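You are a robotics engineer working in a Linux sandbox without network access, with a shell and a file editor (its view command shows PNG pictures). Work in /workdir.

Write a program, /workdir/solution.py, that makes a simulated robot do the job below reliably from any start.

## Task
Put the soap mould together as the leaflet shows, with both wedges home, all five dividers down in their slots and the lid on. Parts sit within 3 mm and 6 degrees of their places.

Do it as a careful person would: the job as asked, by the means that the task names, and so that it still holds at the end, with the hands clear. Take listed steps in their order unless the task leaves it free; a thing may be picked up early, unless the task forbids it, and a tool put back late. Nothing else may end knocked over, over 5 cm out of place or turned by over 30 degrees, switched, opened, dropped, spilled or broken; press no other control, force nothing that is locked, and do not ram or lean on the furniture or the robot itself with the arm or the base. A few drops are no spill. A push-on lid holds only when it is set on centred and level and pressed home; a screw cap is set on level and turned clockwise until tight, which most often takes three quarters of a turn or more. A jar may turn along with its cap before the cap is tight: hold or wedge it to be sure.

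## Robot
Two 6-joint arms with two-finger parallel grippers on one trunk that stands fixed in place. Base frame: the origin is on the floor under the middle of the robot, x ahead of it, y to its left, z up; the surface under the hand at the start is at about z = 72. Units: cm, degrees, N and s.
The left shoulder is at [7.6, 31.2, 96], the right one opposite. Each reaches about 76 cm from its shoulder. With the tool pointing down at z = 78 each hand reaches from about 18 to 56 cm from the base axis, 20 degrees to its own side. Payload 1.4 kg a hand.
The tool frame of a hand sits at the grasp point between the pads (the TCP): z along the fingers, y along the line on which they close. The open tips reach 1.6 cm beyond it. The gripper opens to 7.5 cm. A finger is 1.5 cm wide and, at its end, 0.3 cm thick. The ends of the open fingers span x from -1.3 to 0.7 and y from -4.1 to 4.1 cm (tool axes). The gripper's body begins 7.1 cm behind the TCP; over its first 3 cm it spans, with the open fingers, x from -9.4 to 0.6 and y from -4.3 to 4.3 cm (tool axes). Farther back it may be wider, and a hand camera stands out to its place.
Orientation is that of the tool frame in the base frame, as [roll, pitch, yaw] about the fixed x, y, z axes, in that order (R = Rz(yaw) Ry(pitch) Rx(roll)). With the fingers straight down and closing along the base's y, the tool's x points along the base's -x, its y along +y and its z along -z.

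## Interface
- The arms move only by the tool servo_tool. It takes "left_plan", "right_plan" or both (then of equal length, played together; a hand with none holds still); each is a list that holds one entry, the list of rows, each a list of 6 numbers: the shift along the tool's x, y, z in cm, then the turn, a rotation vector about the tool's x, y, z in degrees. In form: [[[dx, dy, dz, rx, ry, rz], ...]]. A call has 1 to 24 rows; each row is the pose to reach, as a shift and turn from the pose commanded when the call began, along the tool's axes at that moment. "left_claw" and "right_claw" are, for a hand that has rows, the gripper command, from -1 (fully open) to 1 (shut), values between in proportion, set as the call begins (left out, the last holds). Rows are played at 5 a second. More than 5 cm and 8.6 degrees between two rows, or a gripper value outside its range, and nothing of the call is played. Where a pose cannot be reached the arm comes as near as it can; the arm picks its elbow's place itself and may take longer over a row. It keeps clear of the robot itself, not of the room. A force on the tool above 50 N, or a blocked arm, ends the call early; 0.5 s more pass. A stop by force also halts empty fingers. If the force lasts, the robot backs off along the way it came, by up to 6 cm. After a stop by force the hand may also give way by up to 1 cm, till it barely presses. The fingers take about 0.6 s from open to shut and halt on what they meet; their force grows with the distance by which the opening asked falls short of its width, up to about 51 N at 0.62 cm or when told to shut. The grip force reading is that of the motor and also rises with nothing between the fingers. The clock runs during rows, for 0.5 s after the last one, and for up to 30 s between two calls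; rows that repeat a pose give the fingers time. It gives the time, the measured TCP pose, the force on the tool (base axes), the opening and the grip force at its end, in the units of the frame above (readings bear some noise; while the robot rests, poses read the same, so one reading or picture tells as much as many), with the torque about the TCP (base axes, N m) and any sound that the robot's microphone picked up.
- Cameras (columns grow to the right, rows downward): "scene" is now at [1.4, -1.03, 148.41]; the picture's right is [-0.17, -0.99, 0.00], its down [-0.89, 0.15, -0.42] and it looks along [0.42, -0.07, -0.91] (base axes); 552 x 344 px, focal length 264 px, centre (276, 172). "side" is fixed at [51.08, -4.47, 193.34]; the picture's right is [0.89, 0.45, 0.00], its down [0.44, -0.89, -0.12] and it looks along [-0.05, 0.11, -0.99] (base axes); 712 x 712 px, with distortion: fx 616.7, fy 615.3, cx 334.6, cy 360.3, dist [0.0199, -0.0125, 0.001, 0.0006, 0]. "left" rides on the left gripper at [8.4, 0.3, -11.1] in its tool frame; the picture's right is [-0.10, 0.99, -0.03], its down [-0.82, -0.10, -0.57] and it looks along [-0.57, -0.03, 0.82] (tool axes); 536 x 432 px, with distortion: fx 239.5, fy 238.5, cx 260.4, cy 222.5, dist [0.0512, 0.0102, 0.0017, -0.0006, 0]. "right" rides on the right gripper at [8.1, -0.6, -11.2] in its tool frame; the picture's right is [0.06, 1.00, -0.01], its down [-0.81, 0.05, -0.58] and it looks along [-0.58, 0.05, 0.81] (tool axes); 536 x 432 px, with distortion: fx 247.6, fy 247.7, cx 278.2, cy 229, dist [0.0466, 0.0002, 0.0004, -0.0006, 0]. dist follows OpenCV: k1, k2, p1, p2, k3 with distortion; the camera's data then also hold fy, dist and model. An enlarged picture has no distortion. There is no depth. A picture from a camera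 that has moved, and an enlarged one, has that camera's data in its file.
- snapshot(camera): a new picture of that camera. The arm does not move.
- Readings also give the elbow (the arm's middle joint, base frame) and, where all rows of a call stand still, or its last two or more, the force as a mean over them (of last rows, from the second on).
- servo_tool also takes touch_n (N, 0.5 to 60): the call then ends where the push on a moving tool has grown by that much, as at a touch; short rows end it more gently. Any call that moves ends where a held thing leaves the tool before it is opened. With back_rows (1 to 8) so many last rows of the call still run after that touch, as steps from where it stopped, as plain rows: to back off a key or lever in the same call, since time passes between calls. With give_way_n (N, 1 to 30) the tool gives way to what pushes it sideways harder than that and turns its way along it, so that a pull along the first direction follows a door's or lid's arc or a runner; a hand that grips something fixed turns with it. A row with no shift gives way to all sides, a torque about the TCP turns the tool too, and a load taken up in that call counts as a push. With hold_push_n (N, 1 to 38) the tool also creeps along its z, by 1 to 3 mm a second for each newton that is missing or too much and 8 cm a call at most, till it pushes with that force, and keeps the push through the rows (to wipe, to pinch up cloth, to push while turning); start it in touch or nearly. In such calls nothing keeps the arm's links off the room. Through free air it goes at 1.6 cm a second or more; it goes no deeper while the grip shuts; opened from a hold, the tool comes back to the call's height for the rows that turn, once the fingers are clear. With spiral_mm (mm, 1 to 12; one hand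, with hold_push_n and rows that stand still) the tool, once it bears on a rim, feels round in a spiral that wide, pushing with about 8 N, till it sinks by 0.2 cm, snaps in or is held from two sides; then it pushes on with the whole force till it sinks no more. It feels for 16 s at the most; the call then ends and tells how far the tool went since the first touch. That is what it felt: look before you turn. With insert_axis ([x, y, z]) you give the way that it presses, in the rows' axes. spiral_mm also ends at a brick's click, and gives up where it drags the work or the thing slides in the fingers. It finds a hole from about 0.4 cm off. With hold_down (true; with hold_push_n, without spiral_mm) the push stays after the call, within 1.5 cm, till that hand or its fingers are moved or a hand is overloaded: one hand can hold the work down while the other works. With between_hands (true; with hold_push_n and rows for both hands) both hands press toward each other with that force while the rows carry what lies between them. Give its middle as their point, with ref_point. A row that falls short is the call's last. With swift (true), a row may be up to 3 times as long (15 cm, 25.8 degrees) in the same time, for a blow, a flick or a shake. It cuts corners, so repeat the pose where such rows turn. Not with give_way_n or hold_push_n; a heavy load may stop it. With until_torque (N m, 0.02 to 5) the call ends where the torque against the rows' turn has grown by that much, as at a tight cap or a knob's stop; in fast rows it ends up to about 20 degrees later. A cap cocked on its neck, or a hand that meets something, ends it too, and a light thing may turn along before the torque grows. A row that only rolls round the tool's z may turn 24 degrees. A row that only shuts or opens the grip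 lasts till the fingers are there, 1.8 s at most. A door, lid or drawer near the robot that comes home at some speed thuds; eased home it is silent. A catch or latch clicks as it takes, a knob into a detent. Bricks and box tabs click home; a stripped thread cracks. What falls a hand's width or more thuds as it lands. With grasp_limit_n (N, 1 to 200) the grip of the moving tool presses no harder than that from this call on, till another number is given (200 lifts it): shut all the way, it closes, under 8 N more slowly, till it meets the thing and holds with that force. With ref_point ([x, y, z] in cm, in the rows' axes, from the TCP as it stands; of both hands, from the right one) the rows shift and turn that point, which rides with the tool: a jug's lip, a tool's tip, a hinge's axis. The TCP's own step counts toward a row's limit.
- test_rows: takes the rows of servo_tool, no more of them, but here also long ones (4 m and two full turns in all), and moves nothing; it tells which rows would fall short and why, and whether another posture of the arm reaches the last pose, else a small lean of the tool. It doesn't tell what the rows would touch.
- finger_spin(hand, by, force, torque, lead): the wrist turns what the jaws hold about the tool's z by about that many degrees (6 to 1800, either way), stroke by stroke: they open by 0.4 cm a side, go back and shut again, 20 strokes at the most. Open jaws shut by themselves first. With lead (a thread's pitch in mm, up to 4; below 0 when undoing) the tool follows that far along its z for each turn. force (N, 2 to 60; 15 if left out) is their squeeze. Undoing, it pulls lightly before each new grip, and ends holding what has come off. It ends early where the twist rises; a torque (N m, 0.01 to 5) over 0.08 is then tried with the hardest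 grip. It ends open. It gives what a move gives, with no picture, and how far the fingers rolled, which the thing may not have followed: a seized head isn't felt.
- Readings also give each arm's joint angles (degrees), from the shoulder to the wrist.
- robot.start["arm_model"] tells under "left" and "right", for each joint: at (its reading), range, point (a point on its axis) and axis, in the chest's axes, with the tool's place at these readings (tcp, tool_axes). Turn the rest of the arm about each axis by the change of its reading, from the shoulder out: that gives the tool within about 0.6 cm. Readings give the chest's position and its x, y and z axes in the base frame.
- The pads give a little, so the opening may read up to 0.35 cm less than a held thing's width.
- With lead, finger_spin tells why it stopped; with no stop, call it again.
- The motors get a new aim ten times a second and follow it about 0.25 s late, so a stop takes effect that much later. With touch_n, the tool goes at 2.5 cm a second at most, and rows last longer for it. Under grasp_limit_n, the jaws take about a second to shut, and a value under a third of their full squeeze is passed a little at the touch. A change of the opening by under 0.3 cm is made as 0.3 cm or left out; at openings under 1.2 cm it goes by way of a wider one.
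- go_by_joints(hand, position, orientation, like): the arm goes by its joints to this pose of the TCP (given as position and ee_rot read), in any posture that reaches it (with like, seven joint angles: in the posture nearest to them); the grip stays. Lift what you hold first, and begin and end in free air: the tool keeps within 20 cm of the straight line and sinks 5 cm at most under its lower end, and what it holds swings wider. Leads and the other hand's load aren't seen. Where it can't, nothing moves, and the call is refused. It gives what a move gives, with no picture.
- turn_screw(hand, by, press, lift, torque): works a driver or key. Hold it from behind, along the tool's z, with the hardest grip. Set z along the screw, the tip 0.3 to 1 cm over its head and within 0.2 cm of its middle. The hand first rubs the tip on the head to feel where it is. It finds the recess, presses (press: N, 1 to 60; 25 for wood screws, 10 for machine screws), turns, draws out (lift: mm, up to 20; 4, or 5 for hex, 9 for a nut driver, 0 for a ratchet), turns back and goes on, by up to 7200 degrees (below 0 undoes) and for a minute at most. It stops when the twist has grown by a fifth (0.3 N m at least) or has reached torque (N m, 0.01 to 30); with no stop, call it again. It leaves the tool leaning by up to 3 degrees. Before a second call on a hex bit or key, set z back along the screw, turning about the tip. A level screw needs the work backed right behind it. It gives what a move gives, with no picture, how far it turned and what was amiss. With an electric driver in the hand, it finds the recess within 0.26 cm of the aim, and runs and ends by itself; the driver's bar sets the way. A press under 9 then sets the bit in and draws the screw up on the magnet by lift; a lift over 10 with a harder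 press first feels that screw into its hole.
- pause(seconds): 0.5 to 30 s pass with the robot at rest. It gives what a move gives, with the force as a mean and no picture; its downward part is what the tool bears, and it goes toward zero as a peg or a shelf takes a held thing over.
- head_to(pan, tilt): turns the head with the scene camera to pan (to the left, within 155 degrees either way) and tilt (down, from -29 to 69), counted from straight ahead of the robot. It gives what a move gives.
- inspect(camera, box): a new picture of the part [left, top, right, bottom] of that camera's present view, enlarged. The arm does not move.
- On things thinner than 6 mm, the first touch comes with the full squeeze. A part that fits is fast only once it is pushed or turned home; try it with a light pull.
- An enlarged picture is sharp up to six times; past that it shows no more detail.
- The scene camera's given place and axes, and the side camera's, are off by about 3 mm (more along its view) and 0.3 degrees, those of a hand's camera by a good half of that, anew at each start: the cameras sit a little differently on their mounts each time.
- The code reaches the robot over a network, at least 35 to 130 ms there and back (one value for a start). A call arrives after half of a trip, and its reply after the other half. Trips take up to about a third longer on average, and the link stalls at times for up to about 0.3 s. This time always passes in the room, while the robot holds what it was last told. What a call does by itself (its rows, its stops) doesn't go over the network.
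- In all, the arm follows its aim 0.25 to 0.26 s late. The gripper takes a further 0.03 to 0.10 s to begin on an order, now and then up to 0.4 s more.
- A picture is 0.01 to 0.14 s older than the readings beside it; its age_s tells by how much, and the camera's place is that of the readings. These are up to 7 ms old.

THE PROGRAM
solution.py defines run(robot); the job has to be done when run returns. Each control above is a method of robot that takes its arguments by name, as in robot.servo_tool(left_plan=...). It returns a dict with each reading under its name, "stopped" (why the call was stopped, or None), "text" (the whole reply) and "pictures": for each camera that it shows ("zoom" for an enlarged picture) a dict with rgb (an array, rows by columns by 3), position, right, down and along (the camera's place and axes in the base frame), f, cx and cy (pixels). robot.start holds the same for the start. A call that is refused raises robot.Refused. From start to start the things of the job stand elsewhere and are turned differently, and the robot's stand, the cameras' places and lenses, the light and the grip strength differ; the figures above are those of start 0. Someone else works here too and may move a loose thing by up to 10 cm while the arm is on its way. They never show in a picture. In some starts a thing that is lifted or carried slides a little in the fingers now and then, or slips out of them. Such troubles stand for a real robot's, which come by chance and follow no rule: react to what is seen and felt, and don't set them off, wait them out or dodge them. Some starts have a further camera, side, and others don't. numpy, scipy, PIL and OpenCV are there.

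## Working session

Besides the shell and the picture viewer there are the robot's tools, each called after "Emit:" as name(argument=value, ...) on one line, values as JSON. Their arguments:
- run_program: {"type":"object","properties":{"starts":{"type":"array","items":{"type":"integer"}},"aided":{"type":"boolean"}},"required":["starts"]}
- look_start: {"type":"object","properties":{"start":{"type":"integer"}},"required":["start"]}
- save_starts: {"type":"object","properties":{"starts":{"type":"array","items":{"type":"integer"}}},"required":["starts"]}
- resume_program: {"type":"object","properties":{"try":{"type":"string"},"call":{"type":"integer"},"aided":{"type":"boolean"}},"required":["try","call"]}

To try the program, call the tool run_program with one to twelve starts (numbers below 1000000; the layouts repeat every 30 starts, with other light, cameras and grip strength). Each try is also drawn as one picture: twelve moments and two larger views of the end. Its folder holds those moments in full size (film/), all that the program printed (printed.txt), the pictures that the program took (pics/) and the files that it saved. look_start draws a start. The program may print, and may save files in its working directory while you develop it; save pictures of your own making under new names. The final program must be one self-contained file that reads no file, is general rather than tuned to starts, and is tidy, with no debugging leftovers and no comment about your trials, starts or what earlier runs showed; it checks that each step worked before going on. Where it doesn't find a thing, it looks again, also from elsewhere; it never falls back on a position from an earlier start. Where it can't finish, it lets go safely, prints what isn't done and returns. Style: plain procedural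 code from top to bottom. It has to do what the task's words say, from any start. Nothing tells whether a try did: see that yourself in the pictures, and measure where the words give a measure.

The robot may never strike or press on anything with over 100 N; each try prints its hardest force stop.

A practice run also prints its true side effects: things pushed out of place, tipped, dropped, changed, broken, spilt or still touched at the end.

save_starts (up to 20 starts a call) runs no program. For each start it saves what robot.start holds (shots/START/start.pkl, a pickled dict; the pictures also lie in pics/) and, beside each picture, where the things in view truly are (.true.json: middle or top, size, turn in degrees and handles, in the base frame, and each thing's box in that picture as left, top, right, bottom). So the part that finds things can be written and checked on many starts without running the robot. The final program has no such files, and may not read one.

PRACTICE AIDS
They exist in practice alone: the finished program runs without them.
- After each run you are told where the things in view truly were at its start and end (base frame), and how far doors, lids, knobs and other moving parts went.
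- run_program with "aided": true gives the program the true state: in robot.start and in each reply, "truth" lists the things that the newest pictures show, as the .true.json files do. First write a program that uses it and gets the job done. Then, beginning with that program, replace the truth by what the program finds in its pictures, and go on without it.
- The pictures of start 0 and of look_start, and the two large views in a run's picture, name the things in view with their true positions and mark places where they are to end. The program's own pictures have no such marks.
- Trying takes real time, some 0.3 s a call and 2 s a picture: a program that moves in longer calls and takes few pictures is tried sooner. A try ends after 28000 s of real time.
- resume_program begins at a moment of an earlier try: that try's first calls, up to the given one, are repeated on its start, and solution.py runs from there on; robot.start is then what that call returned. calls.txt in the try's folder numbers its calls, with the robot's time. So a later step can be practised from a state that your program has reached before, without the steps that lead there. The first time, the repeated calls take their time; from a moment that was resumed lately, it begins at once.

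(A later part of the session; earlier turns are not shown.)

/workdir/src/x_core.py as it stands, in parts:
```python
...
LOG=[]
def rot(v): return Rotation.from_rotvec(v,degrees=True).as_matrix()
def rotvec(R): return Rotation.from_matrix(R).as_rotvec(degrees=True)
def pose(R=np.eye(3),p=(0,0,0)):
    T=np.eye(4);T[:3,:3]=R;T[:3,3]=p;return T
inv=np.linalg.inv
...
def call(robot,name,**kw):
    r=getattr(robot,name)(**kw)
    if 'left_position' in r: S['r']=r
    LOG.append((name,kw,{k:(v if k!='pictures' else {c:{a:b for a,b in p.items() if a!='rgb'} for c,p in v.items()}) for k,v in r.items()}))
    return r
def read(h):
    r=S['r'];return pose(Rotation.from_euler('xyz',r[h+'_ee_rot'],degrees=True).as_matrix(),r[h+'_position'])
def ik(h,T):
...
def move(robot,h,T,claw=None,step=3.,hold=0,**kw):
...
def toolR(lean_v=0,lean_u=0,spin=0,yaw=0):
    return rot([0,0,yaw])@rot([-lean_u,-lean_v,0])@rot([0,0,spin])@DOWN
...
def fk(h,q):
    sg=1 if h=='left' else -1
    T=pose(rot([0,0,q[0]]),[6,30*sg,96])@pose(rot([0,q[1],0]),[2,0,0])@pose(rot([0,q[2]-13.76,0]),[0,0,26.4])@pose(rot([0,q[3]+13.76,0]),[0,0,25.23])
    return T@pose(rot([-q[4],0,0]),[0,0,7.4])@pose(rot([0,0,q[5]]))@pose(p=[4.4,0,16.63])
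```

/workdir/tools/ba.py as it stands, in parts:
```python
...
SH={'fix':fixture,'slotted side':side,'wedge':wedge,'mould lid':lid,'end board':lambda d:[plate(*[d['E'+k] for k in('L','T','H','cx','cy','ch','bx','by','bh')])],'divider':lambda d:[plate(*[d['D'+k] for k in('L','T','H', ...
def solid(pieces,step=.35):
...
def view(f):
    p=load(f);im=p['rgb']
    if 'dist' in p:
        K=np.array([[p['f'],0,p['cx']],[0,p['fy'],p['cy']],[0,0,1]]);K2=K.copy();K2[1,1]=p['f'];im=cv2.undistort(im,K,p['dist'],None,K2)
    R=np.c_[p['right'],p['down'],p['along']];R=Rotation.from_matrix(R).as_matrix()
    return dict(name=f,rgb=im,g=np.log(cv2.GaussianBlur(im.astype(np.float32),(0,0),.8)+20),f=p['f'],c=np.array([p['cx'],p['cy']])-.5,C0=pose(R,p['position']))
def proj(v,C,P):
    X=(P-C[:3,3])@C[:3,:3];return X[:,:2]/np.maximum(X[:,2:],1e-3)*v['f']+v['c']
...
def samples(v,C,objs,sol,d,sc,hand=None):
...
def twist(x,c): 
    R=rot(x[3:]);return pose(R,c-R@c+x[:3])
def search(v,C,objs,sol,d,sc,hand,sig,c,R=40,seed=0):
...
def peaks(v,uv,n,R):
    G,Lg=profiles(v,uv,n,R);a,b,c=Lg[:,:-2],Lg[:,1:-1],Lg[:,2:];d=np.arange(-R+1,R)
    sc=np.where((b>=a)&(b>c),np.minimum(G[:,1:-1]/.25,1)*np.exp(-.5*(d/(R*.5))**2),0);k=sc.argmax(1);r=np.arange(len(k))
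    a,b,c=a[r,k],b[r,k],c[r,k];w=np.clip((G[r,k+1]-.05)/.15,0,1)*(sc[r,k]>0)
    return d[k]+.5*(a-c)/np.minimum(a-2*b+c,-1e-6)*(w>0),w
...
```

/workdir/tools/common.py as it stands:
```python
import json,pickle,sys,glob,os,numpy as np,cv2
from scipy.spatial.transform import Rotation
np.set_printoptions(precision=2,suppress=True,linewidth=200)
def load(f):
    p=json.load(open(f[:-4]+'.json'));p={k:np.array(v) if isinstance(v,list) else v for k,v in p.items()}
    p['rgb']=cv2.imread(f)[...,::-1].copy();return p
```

```bash
cd /workdir; python3 - <<'E'
import pickle,numpy as np
np.set_printoptions(precision=2,suppress=True,linewidth=220)
for st in(1,10):
    L,R=pickle.load(open(f'runs/005_start{st}/log.pkl','rb'))
    for j in range(6):
        X=[r for r in R if r[0]==j];print(j,np.array([r[2][j]-r[3][j] for r in X]))
    if st==1:
      for r in R:
        if isinstance(r[0],str) and r[0]!='all': print(r[0],r[1],r[2]-r[3],r[4][:3,3],r[5],r[6])
E
```

```text
0 [ 0.2   0.22  0.22  0.13  0.29  0.17  0.07 -0.09 -0.06 -0.01  0.02  0.01  0.01 -0.06 -0.03 -0.11 -0.04 -0.03  0.24  0.28  0.2   0.25  0.1   0.27]
1 [-0.01  0.13  0.13  0.44  0.05  0.42  0.13 -0.17 -0.39 -0.51 -0.64 -0.64 -0.48 -0.43 -0.52 -0.6  -0.84 -0.94 -0.4  -0.1   0.21  0.31  0.26  0.46]
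2 [ 0.34  0.08  0.29 -0.25  0.02  0.4   0.63  0.68  0.37  0.05  0.04  0.63  0.55  0.51  0.36  0.1   0.19  0.03  0.32 -0.07  0.07 -0.11  0.14  0.09]
3 [ 0.35 -0.01  0.24 -0.49 -0.2   0.02 -0.55 -0.22 -0.03 -0.39 -0.09 -0.62 -0.11 -0.55 -0.24 -0.56 -0.08 -0.54 -0.14  0.23  0.27  0.58  0.72 -0.37]
4 [ 0.24  0.24  0.4   0.74  0.18  0.45  0.16  0.16 -0.23 -0.4  -0.2  -0.41 -0.73 -0.27 -0.49 -0.37 -0.58 -0.26 -0.   -0.05  0.3   0.25  0.49  0.1 ]
5 [ 0.31  0.16  0.46  0.33  0.12  0.42  0.18 -0.13 -0.08 -0.09 -0.32 -0.13 -0.38 -0.44 -0.15 -0.46 -0.25 -0.19 -0.03  0.31  0.21  0.49  0.46  0.33]
rest 150.1 [ 0.15  0.37 -0.32  0.52  0.27  0.05] [46.01  1.31 80.3 ] [-0.5  -0.2  -0.1   0.    0.   -0.01] None
rest 151.7 [ 0.15  0.37 -0.32  0.52  0.27  0.05] [46.01  1.31 80.3 ] [-0.5   0.1  -0.1  -0.04 -0.06  0.  ] None
rest 153.3 [ 0.15  0.37 -0.32  0.52  0.27  0.05] [46.01  1.31 80.3 ] [ 0.2  -0.5   0.8  -0.02 -0.01  0.01] None
shut 154.7 [-0.29 -0.83  0.2  -0.19 -0.12 -0.13] [47.08 -0.37 80.37] [-0.6   0.5   0.    0.01 -0.04  0.02] None
down 156.6 [-0.27  0.23  0.36 -0.54 -0.1   0.03] [47.31 -0.23 75.31] [2.3  1.8  0.   0.   0.06 0.03] None
press 157.8 [-0.04  0.29  0.34 -0.46 -0.13 -0.01] [47.46 -0.36 75.11] [ 1.3  -0.2   0.   -0.04 -0.03 -0.02] None
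press 159.0 [-0.07  0.15  0.41 -0.54 -0.07 -0.06] [47.43 -0.37 74.77] [-0.1   0.    0.7   0.01  0.   -0.02] None
press 160.3 [-0.04  0.41  0.18 -0.43 -0.13 -0.01] [47.43 -0.38 74.64] [-0.2   0.    0.4  -0.04  0.04  0.01] None
press 161.5 [-0.09  0.18  0.33 -0.49 -0.06 -0.07] [47.41 -0.37 74.26] [-0.3  -0.8   1.2  -0.01 -0.01 -0.02] None
press 162.7 [-0.05  0.14  0.38 -0.68 -0.15 -0.08] [47.36 -0.41 73.98] [-0.5   0.    0.7  -0.03  0.04  0.01] None
press 164.0 [-0.07  0.2   0.49 -0.65 -0.07 -0.06] [47.45 -0.36 73.83] [ 0.4  -0.2   1.1   0.    0.01 -0.01] None
press 165.2 [-0.11  0.25  0.34 -0.58 -0.05 -0.1 ] [47.4  -0.35 73.57] [-0.7   0.3   0.1  -0.01  0.04  0.02] None
press 166.4 [-0.07  0.36  0.46 -0.75 -0.16 -0.05] [47.44 -0.33 73.44] [-1.3  -0.9   1.1   0.01  0.04  0.  ] None
press 167.7 [-0.06  0.68  0.44 -1.06 -0.16 -0.04] [47.44 -0.34 73.43] [-0.5  -0.6   1.8  -0.04  0.05 -0.01] None
press 168.9 [-0.04  0.99  0.46 -1.38 -0.17 -0.03] [47.45 -0.35 73.42] [-0.9   0.    3.6  -0.01  0.01  0.02] None
press 170.1 [-0.07  1.3   0.48 -1.71 -0.16 -0.05] [47.44 -0.33 73.41] [-1.8  -1.9   4.1   0.01  0.02  0.  ] None
press 171.3 [-0.09  1.61  0.47 -2.02 -0.15 -0.07] [47.43 -0.32 73.39] [-2.7  -2.    6.2  -0.01  0.03  0.  ] None
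press 172.6 [-0.15  1.95  0.46 -2.36 -0.13 -0.12] [47.4  -0.28 73.39] [-2.8  -2.1   7.9   0.    0.05  0.  ] None
press 173.8 [-0.1   2.26  0.47 -2.67 -0.15 -0.08] [47.43 -0.31 73.38] [-3.4  -2.6   7.1  -0.04  0.09  0.01] None
press 175.0 [-0.12  2.44  0.63 -2.82 -0.06 -0.07] [47.53 -0.24 73.34] [-4.3  -1.8   5.8  -0.02  0.01 -0.02] None
press 176.2 [-0.16  2.73  0.64 -3.14 -0.05 -0.1 ] [47.52 -0.21 73.32] [-4.3  -2.5  11.4  -0.01  0.04  0.01] None
press 177.5 [-0.11  3.07  0.6  -3.43 -0.07 -0.06] [47.54 -0.24 73.31] [-5.2  -3.1  11.2  -0.01  0.07  0.02] None
press 178.7 [-0.11  3.34  0.74 -3.92 -0.11 -0.07] [47.54 -0.23 73.3 ] [-4.7  -4.   14.    0.02  0.05  0.  ] None
up 179.7 [-0.12 -1.49  0.47 -0.59 -0.07 -0.11] [46.92 -0.69 73.9 ] [ 0.9   1.4  -1.   -0.01 -0.01  0.  ] None
touch 182.7 [-0.08  4.11  0.42 -4.81 -0.12 -0.03] [47.35 -0.4  73.47] [-0.1  -0.3   0.4  -0.04  0.    0.02] stopped in row 12 (right hand): the force on the tool changed by as much as was asked; the commanded pose now lies on the row's line, as far along as the tool got
still 183.9 [-0.09  4.11  0.39 -4.78 -0.12 -0.04] [47.34 -0.4  73.46] [-0.1  -0.3  -0.4  -0.03  0.01  0.01] None
still 185.2 [-0.09  4.11  0.39 -4.78 -0.12 -0.04] [47.34 -0.4  73.46] [-0.2   0.6   0.4  -0.01  0.    0.03] None
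push 187.8 [-0.17  3.44  1.25 -5.48  0.06 -0.02] [47.33 -0.38 73.23] [-9.2  -5.3  18.   -0.02  0.06 -0.05] None
still 189.0 [-0.19  3.5   1.15 -5.35  0.11 -0.02] [47.34 -0.37 73.25] [-7.2  -3.9  18.2  -0.08  0.13 -0.04] None
still 190.3 [-0.19  3.5   1.15 -5.35  0.11 -0.02] [47.34 -0.37 73.25] [-6.9  -4.3  17.8  -0.05  0.11  0.01] None
up3 191.3 [-0.08 -0.32  1.25 -1.57 -0.03  0.09] [47.38 -0.42 73.41] [-1.2   0.9   4.6  -0.06  0.1   0.01] None
0 [ 0.19  0.31  0.17  0.12  0.11  0.2   0.15 -0.11 -0.09 -0.09 -0.12 -0.23 -0.15 -0.08 -0.06 -0.18 -0.12  0.    0.09  0.17  0.1   0.14  0.12  0.24]
1 [ 0.32  0.01  0.4   0.26  0.56  0.53  0.19 -0.1  -0.3  -0.48 -0.57 -0.58 -0.69 -0.95 -0.65 -0.54 -0.76 -0.39 -0.16  0.17  0.18  0.29  0.15  0.47]
2 [ 0.15  0.27  0.12  0.24 -0.13  0.04 -0.16  0.2   0.83  0.3   0.63  0.27  0.47  0.25 -0.05 -0.04 -0.32 -0.16 -0.35 -0.37 -0.02  0.23 -0.04  0.46]
3 [-0.36 -0.02  0.17  0.38  0.47  0.58  0.06 -0.46  0.26 -0.26  0.04 -0.48 -0.89 -0.09 -0.39  0.1  -0.44  0.13  0.28  0.31 -0.62 -0.21  0.31  0.63]
4 [ 0.06  0.44  0.02  0.41  0.17  0.53  0.2  -0.1  -0.3  -0.09 -0.43 -0.12 -0.49 -0.05 -0.35 -0.21  0.05 -0.31 -0.09  0.22  0.05  0.43  0.29  0.38]
5 [ 0.26  0.07  0.37  0.34  0.09  0.06 -0.16 -0.1  -0.1  -0.12 -0.29 -0.28 -0.33 -0.3  -0.28 -0.37 -0.43 -0.19 -0.    0.27  0.16  0.13  0.44  0.48]
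```

```bash
cd /workdir; cat > src/x_fine.py <<'E'
def run(robot):
    try: main(robot)
    finally: pickle.dump((LOG[:1],REC),open('log.pkl','wb'))
REC=[]
def main(robot):
    S['r']=robot.start
    tr=robot.start['truth']
    base=[t for t in tr if t['name']=='slotted side'][0];z0=base['foot_top_z'][0]
    move(robot,'left',pose(toolR(),[24,45,z0+24]));move(robot,'right',pose(toolR(),[24,-45,z0+24]))
    rng=np.random.default_rng(0)
    for pi,(h,T) in enumerate((('right',pose(toolR(15,0,0),[45,-4,z0+14])),('right',pose(toolR(45,0,0),[62,0,z0+14])),('left',pose(toolR(0,35,-90),[52,2,z0+16])))):
        if pi==2: move(robot,'right',pose(toolR(),[24,-45,z0+24]))
        print(ik(h,T));move(robot,h,T)
        call(robot,'go_by_joints',hand=h,position=T[:3,3].tolist(),orientation=Rotation.from_matrix(T[:3,:3]).as_euler('xyz',degrees=True).tolist());S['cmd']=T
        def go(Ts,**kw):
            rows=[]
            for T in Ts: rel=inv(S['cmd'])@T;rows.append(np.r_[rel[:3,3],rotvec(rel[:3,:3])].tolist())
            r=call(robot,'servo_tool',**{h+'_plan':[rows]},**kw);S['cmd']=Ts[-1]
        for m in 'ABCDEFG':
            off=np.zeros(6)
            for k in range(6):
                G=T@pose(rot(rng.normal(size=3)*.5),rng.normal(size=3)*.3);q=ik(h,G);up=ik(h,pose(p=[0,0,1])@G)-q;sg=np.where(np.abs(up)>.15,np.sign(up),1)
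                for it in range(5):
                    c=q+off
                    if m=='A': Q=[c+(sg*2+up)*a for a in(.5,1,1,.66,.33,0)]
                    if m=='B': Q=[c+(sg*1.2+up*.5)*a for a in(1,1,.5,0)]
                    if m=='C': Q=[c+up*2*a for a in(.5,1,1,.66,.33,0)]
                    if m=='D': Q=[c+sg*a for a in np.linspace(1.6,0,17)*(-1)**np.arange(17)]
                    if m=='E': Q=[c]
                    if m=='F': Q=[c+(sg*2+up)*a for a in(.5,1,1,.75,.55,.38,.24,.13,.05,0)]
                    if m=='G': Q=[c+(sg*1.5+up*.5)*a for a in(1,1,1,0)]
                    go([fk(h,x) for x in Q+Q[-1:]]);M=read(h);e=ik(h,M)-q;off-=e*(.7 if m!='E' else .5)
                    REC.append((pi,m,k,it,np.r_[M[:3,3]-G[:3,3],rotvec(M[:3,:3]@G[:3,:3].T)],e))
                go([fk(h,c-up*a) for a in(.25,.5,.75,1,1)]);N=read(h)
                REC.append((pi,m,k,9,np.r_[N[:3,3]-M[:3,3]+[0,0,1],rotvec(N[:3,:3]@M[:3,:3].T)],ik(h,N)-ik(h,M)+up))
E
cat src/x_core.py src/x_fine.py > solution.py
cat > tools/backlash.py <<'E'
from ba import *
d,runs=pickle.load(open('tmp/ba1.pkl','rb'));sol={k:solid(f(d)) for k,f in SH.items() if k!='mould lid'}
for st in(1,10):
    r=runs[st];L,R=pickle.load(open(f'runs/005_start{st}/log.pkl','rb'));X=[x for x in R if x[0]=='all'];fs=sorted(glob.glob(f'runs/005_start{st}/pics/*right.png'))[1:]
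    objs=[o for o in r['objs'] if o[0] in('fix','slotted side','end board')];E=np.eye(4);out=[]
    for i,(x,f) in enumerate(zip(X,fs)):
        v=view(f);T=x[4];hand=inv(T)@v['C0'];C=inv(r['W'])@v['C0']@E;c=(inv(r['W'])@T)[:3,3]
        for RR,s in(((40,1),(20,.3),(8,.1)) if i==0 else((8,.1),)): C=search(v,C,objs,sol,d,r['sc'],hand,np.array([.7,.7,.7,3,3,3])*s,c,RR)
        for it in range(4):
            S=samples(v,C,objs,sol,d,r['sc'],hand);P,uv,n=[np.vstack([s[i] for s in S]) for i in(2,3,4)];e,w=peaks(v,uv,n,4);w/=1+(e/.7)**2
            J=np.stack([((proj(v,twist(e_*.01,c)@C,P)-uv)*n).sum(1)*100 for e_ in np.eye(6)],1);C=twist(np.linalg.solve(J.T@(J*w[:,None]),J.T@(w*e)),c)@C
        E=inv(inv(r['W'])@v['C0'])@C;M=r['W']@C@inv(hand);out.append(np.r_[M[:3,3]-T[:3,3],rotvec(M[:3,:3]@T[:3,:3].T)])
    out=np.array(out);print((out-out.mean(0)).T)
E
python3 tools/backlash.py
```

```text
[[ 0.08  0.06  0.07  0.1  -0.05 -0.05 -0.07 -0.11 -0.11 -0.1  -0.12 -0.12  0.02  0.06  0.06  0.03  0.08  0.07  0.02  0.1 ]
 [-0.06 -0.09 -0.08 -0.08  0.11  0.11  0.13  0.14  0.12  0.12  0.11  0.09 -0.08 -0.11 -0.1  -0.1  -0.09 -0.07  0.03 -0.09]
 [ 0.   -0.01 -0.01 -0.02 -0.06 -0.03 -0.04 -0.01  0.    0.01 -0.    0.03  0.04  0.07  0.07  0.05  0.02 -0.01 -0.07 -0.06]
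 [-0.04 -0.02 -0.02 -0.02  0.01  0.02  0.04  0.02  0.04  0.02  0.03  0.08  0.    0.    0.03  0.01 -0.03 -0.04 -0.09 -0.05]
 [-0.06 -0.07 -0.05 -0.03  0.03  0.09  0.07  0.04  0.05  0.08  0.08  0.09  0.02 -0.01  0.02 -0.02 -0.09 -0.11 -0.08 -0.04]
 [-0.15 -0.15 -0.13 -0.15  0.11  0.13  0.12  0.13  0.15  0.18  0.19  0.24 -0.01 -0.08 -0.07 -0.09 -0.15 -0.13 -0.02 -0.13]]
[[ 0.09 -0.03  0.08  0.08 -0.11 -0.05 -0.12 -0.09 -0.1  -0.12 -0.1  -0.07  0.08  0.1   0.06  0.06  0.08 -0.01  0.1   0.07]
 [-0.11  0.03 -0.1  -0.1   0.09  0.08  0.13  0.14  0.11  0.13  0.12  0.06 -0.1  -0.11 -0.07 -0.07 -0.1   0.03 -0.1  -0.06]
 [ 0.04  0.05 -0.03 -0.02 -0.12 -0.13 -0.05 -0.   -0.02  0.02  0.06  0.08  0.07  0.05  0.06  0.03  0.05 -0.04 -0.06 -0.05]
 [ 0.04  0.07 -0.04 -0.08 -0.06 -0.06 -0.02 -0.01  0.    0.02  0.09  0.12  0.07  0.09  0.05 -0.04  0.04 -0.1  -0.12 -0.05]
 [-0.03 -0.03 -0.01 -0.11  0.11  0.13  0.03  0.04  0.04  0.02  0.01  0.01 -0.02 -0.04 -0.04 -0.09 -0.04 -0.03  0.05  0.  ]
 [-0.09  0.01 -0.1  -0.1   0.14  0.05  0.15  0.15  0.18  0.14  0.18  0.08 -0.12 -0.16 -0.1  -0.01 -0.09 -0.01 -0.14 -0.14]]
```

Emit:
run_program(starts=[2,3], aided=true)

```text
start 2: the program crashed; ended at 211 s after 113 calls; force stops 0; side effects: none; picture: runs/006_start2/film.png
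truly, at the start (base frame, cm): slotted side middle [55.6, 41.9, 74.6], turned 104.0 degrees; slotted side middle [49.8, 40.5, 74.6], turned 104.0 degrees; end board middle [38.1, 44.4, 74.0], turned 104.0 degrees; end board middle [39.4, 39.1, 74.0], turned 104.0 degrees; divider middle [46.5, -5.5, 74.0], turned 106.0 degrees; divider middle [49.8, -10.2, 74.0], turned 104.0 degrees; divider middle [50.7, -14.3, 74.0], turned 104.0 degrees; divider middle [53.0, -16.7, 74.0], turned 105.0 degrees; divider middle [52.1, -21.0, 74.0], turned 111.0 degrees; wedge middle [40.7, 32.2, 73.7], turned -76.0 degrees; wedge middle [47.6, 16.2, 72.5], turned 156.0 degrees; mould lid middle [67.5, -4.1, 73.4], turned 16.0 degrees; toothpaste tube middle [57.0, -40.5, 77.6], turned -116.0 degrees; mould board middle [51.8, 12.9, 72.3], turned -76.0 degrees
truly, at the end (base frame, cm): slotted side middle [55.6, 41.9, 74.6], turned 104.0 degrees; slotted side middle [49.8, 40.5, 74.6], turned 104.0 degrees; end board middle [38.1, 44.4, 74.0], turned 104.0 degrees; end board middle [39.4, 39.1, 74.0], turned 104.0 degrees; divider middle [46.5, -5.5, 74.0], turned 106.0 degrees; divider middle [49.8, -10.2, 74.0], turned 104.0 degrees; divider middle [50.7, -14.3, 74.0], turned 104.0 degrees; divider middle [53.0, -16.7, 74.0], turned 105.0 degrees; divider middle [52.1, -21.0, 74.0], turned 111.0 degrees; wedge middle [40.7, 32.2, 73.7], turned -76.0 degrees; wedge middle [47.6, 16.2, 72.5], turned 156.0 degrees; mould lid middle [67.5, -4.1, 73.4], turned 16.0 degrees; mould board middle [51.8, 12.9, 72.3], turned -76.0 degrees; mould base middle [57.6, 14.3, 73.7], turned -76.0 degrees; toothpaste tube middle [57.0, -40.5, 77.6], turned -116.0 degrees; roll-on deodorant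 middle [71.2, -39.2, 75.5], turned -15.0 degrees
[33.73 44.51 70.91 52.01 -8.26 32.82]
Traceback (most recent call last):
  File "solution.py", line 62, in run
    try: main(robot)
         ~~~~^^^^^^^
  File "solution.py", line 92, in main
    go([fk(h,x) for x in Q+Q[-1:]]);M=read(h);e=ik(h,M)-q;off-=e*(.7 if m!='E' else .5)
    ~~^^^^^^^^^^^^^^^^^^^^^^^^^^^^^
  File "solution.py", line 78, in go
    r=call(robot,'servo_tool',**{h+'_plan':[rows]},**kw);S['cmd']=Ts[-1]
  File "solution.py", line 13, in call
    r=getattr(robot,name)(**kw)
Refused: row 2 steps farther than a row can; nothing moved

start 3: the program crashed; ended at 199 s after 113 calls; force stops 0; side effects: none; picture: runs/006_start3/film.png
truly, at the start (base frame, cm): slotted side middle [58.1, 34.5, 74.0], turned 91.0 degrees; slotted side middle [52.2, 34.4, 74.0], turned 91.0 degrees; end board middle [41.8, 40.6, 73.4], turned 91.0 degrees; end board middle [41.9, 35.2, 73.4], turned 91.0 degrees; divider middle [42.3, -8.3, 73.4], turned 100.0 degrees; divider middle [40.7, -13.3, 73.4], turned 91.0 degrees; divider middle [41.2, -18.7, 73.4], turned 91.0 degrees; divider middle [39.4, -21.4, 73.4], turned 96.0 degrees; divider middle [39.9, -25.2, 73.4], turned 92.0 degrees; wedge middle [44.4, 31.0, 73.2], turned -141.0 degrees; wedge middle [41.7, 22.9, 73.2], turned -89.0 degrees; mould lid middle [62.7, -20.0, 72.9], turned -154.0 degrees; cotton bud box middle [46.6, -46.8, 74.6], turned 37.0 degrees; mould board middle [48.2, 7.3, 71.9], turned -89.0 degrees; mould base middle [54.1, 7.4, 73.2], turned -89.0 degrees
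truly, at the end (base frame, cm): slotted side middle [58.1, 34.5, 74.0], turned 91.0 degrees; slotted side middle [52.2, 34.4, 74.0], turned 91.0 degrees; end board middle [41.8, 40.6, 73.4], turned 91.0 degrees; end board middle [41.9, 35.2, 73.4], turned 91.0 degrees; divider middle [42.3, -8.3, 73.4], turned 100.0 degrees; divider middle [40.7, -13.3, 73.4], turned 91.0 degrees; divider middle [41.2, -18.7, 73.4], turned 91.0 degrees; divider middle [39.4, -21.4, 73.4], turned 96.0 degrees; divider middle [39.9, -25.2, 73.4], turned 92.0 degrees; wedge middle [44.4, 31.0, 73.2], turned -141.0 degrees; wedge middle [41.7, 22.9, 73.2], turned -89.0 degrees; mould lid middle [62.7, -20.0, 72.9], turned -154.0 degrees; mould board middle [48.2, 7.3, 71.9], turned -89.0 degrees; mould base middle [54.1, 7.4, 73.2], turned -89.0 degrees; cotton bud box middle [56.1, 59.2, 74.6], turned -105.0 degrees; cotton bud box middle [46.6, -46.8, 74.6], turned 37.0 degrees
[33.73 44.73 71.46 51.25 -8.26 32.82]
Traceback (most recent call last):
  File "solution.py", line 62, in run
    try: main(robot)
         ~~~~^^^^^^^
  File "solution.py", line 92, in main
    go([fk(h,x) for x in Q+Q[-1:]]);M=read(h);e=ik(h,M)-q;off-=e*(.7 if m!='E' else .5)
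    ~~^^^^^^^^^^^^^^^^^^^^^^^^^^^^^
  File "solution.py", line 78, in go
    r=call(robot,'servo_tool',**{h+'_plan':[rows]},**kw);S['cmd']=Ts[-1]
  File "solution.py", line 13, in call
    r=getattr(robot,name)(**kw)
Refused: row 2 steps farther than a row can; nothing moved
```

```bash
cd /workdir; cat > tools/fine.py <<'E'
import pickle,numpy as np,sys,glob
np.set_printoptions(precision=2,suppress=True,linewidth=220)
for f in glob.glob(f'runs/{sys.argv[1]}_start*/log.pkl'):
    L,R=pickle.load(open(f,'rb'))
    for pi in range(3):
        for m in sorted({r[1] for r in R}):
            e=np.array([r[4] for r in R if r[:2]==(pi,m) and r[3]<9 and (r[2]>0 or r[3]>2)]);j=np.array([r[5] for r in R if r[:2]==(pi,m) and r[3]<9 and (r[2]>0 or r[3]>2)]);dn=np.array([r[4] for r in R if r[:2]==(pi,m) and r[3]==9])
            if len(e): print(pi,m,np.sqrt((e**2).mean(0)),'q',np.sqrt((j**2).mean(0)),'down',np.sqrt((dn**2).mean(0)))
E
python3 tools/fine.py 006
```

```text
0 A [0.07 0.1  0.09 0.15 0.14 0.18] q [0.13 0.26 0.4  0.28 0.13 0.17] down [0.05 0.09 0.08 0.1  0.1  0.06]
0 B [0.08 0.09 0.15 0.14 0.18 0.17] q [0.12 0.23 0.48 0.37 0.14 0.17] down [0.09 0.07 0.17 0.19 0.15 0.07]
0 C [0.05 0.07 0.12 0.13 0.15 0.13] q [0.06 0.19 0.31 0.24 0.11 0.11] down [0.05 0.06 0.16 0.1  0.12 0.04]
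0 A [0.07 0.08 0.14 0.15 0.15 0.15] q [0.11 0.26 0.41 0.33 0.13 0.19] down [0.05 0.03 0.12 0.06 0.14 0.05]
0 B [0.07 0.09 0.12 0.16 0.13 0.12] q [0.11 0.21 0.33 0.26 0.14 0.16] down [0.08 0.07 0.06 0.1  0.09 0.07]
0 C [0.07 0.06 0.06 0.13 0.11 0.11] q [0.07 0.17 0.27 0.17 0.13 0.1 ] down [0.11 0.06 0.06 0.08 0.07 0.05]
```

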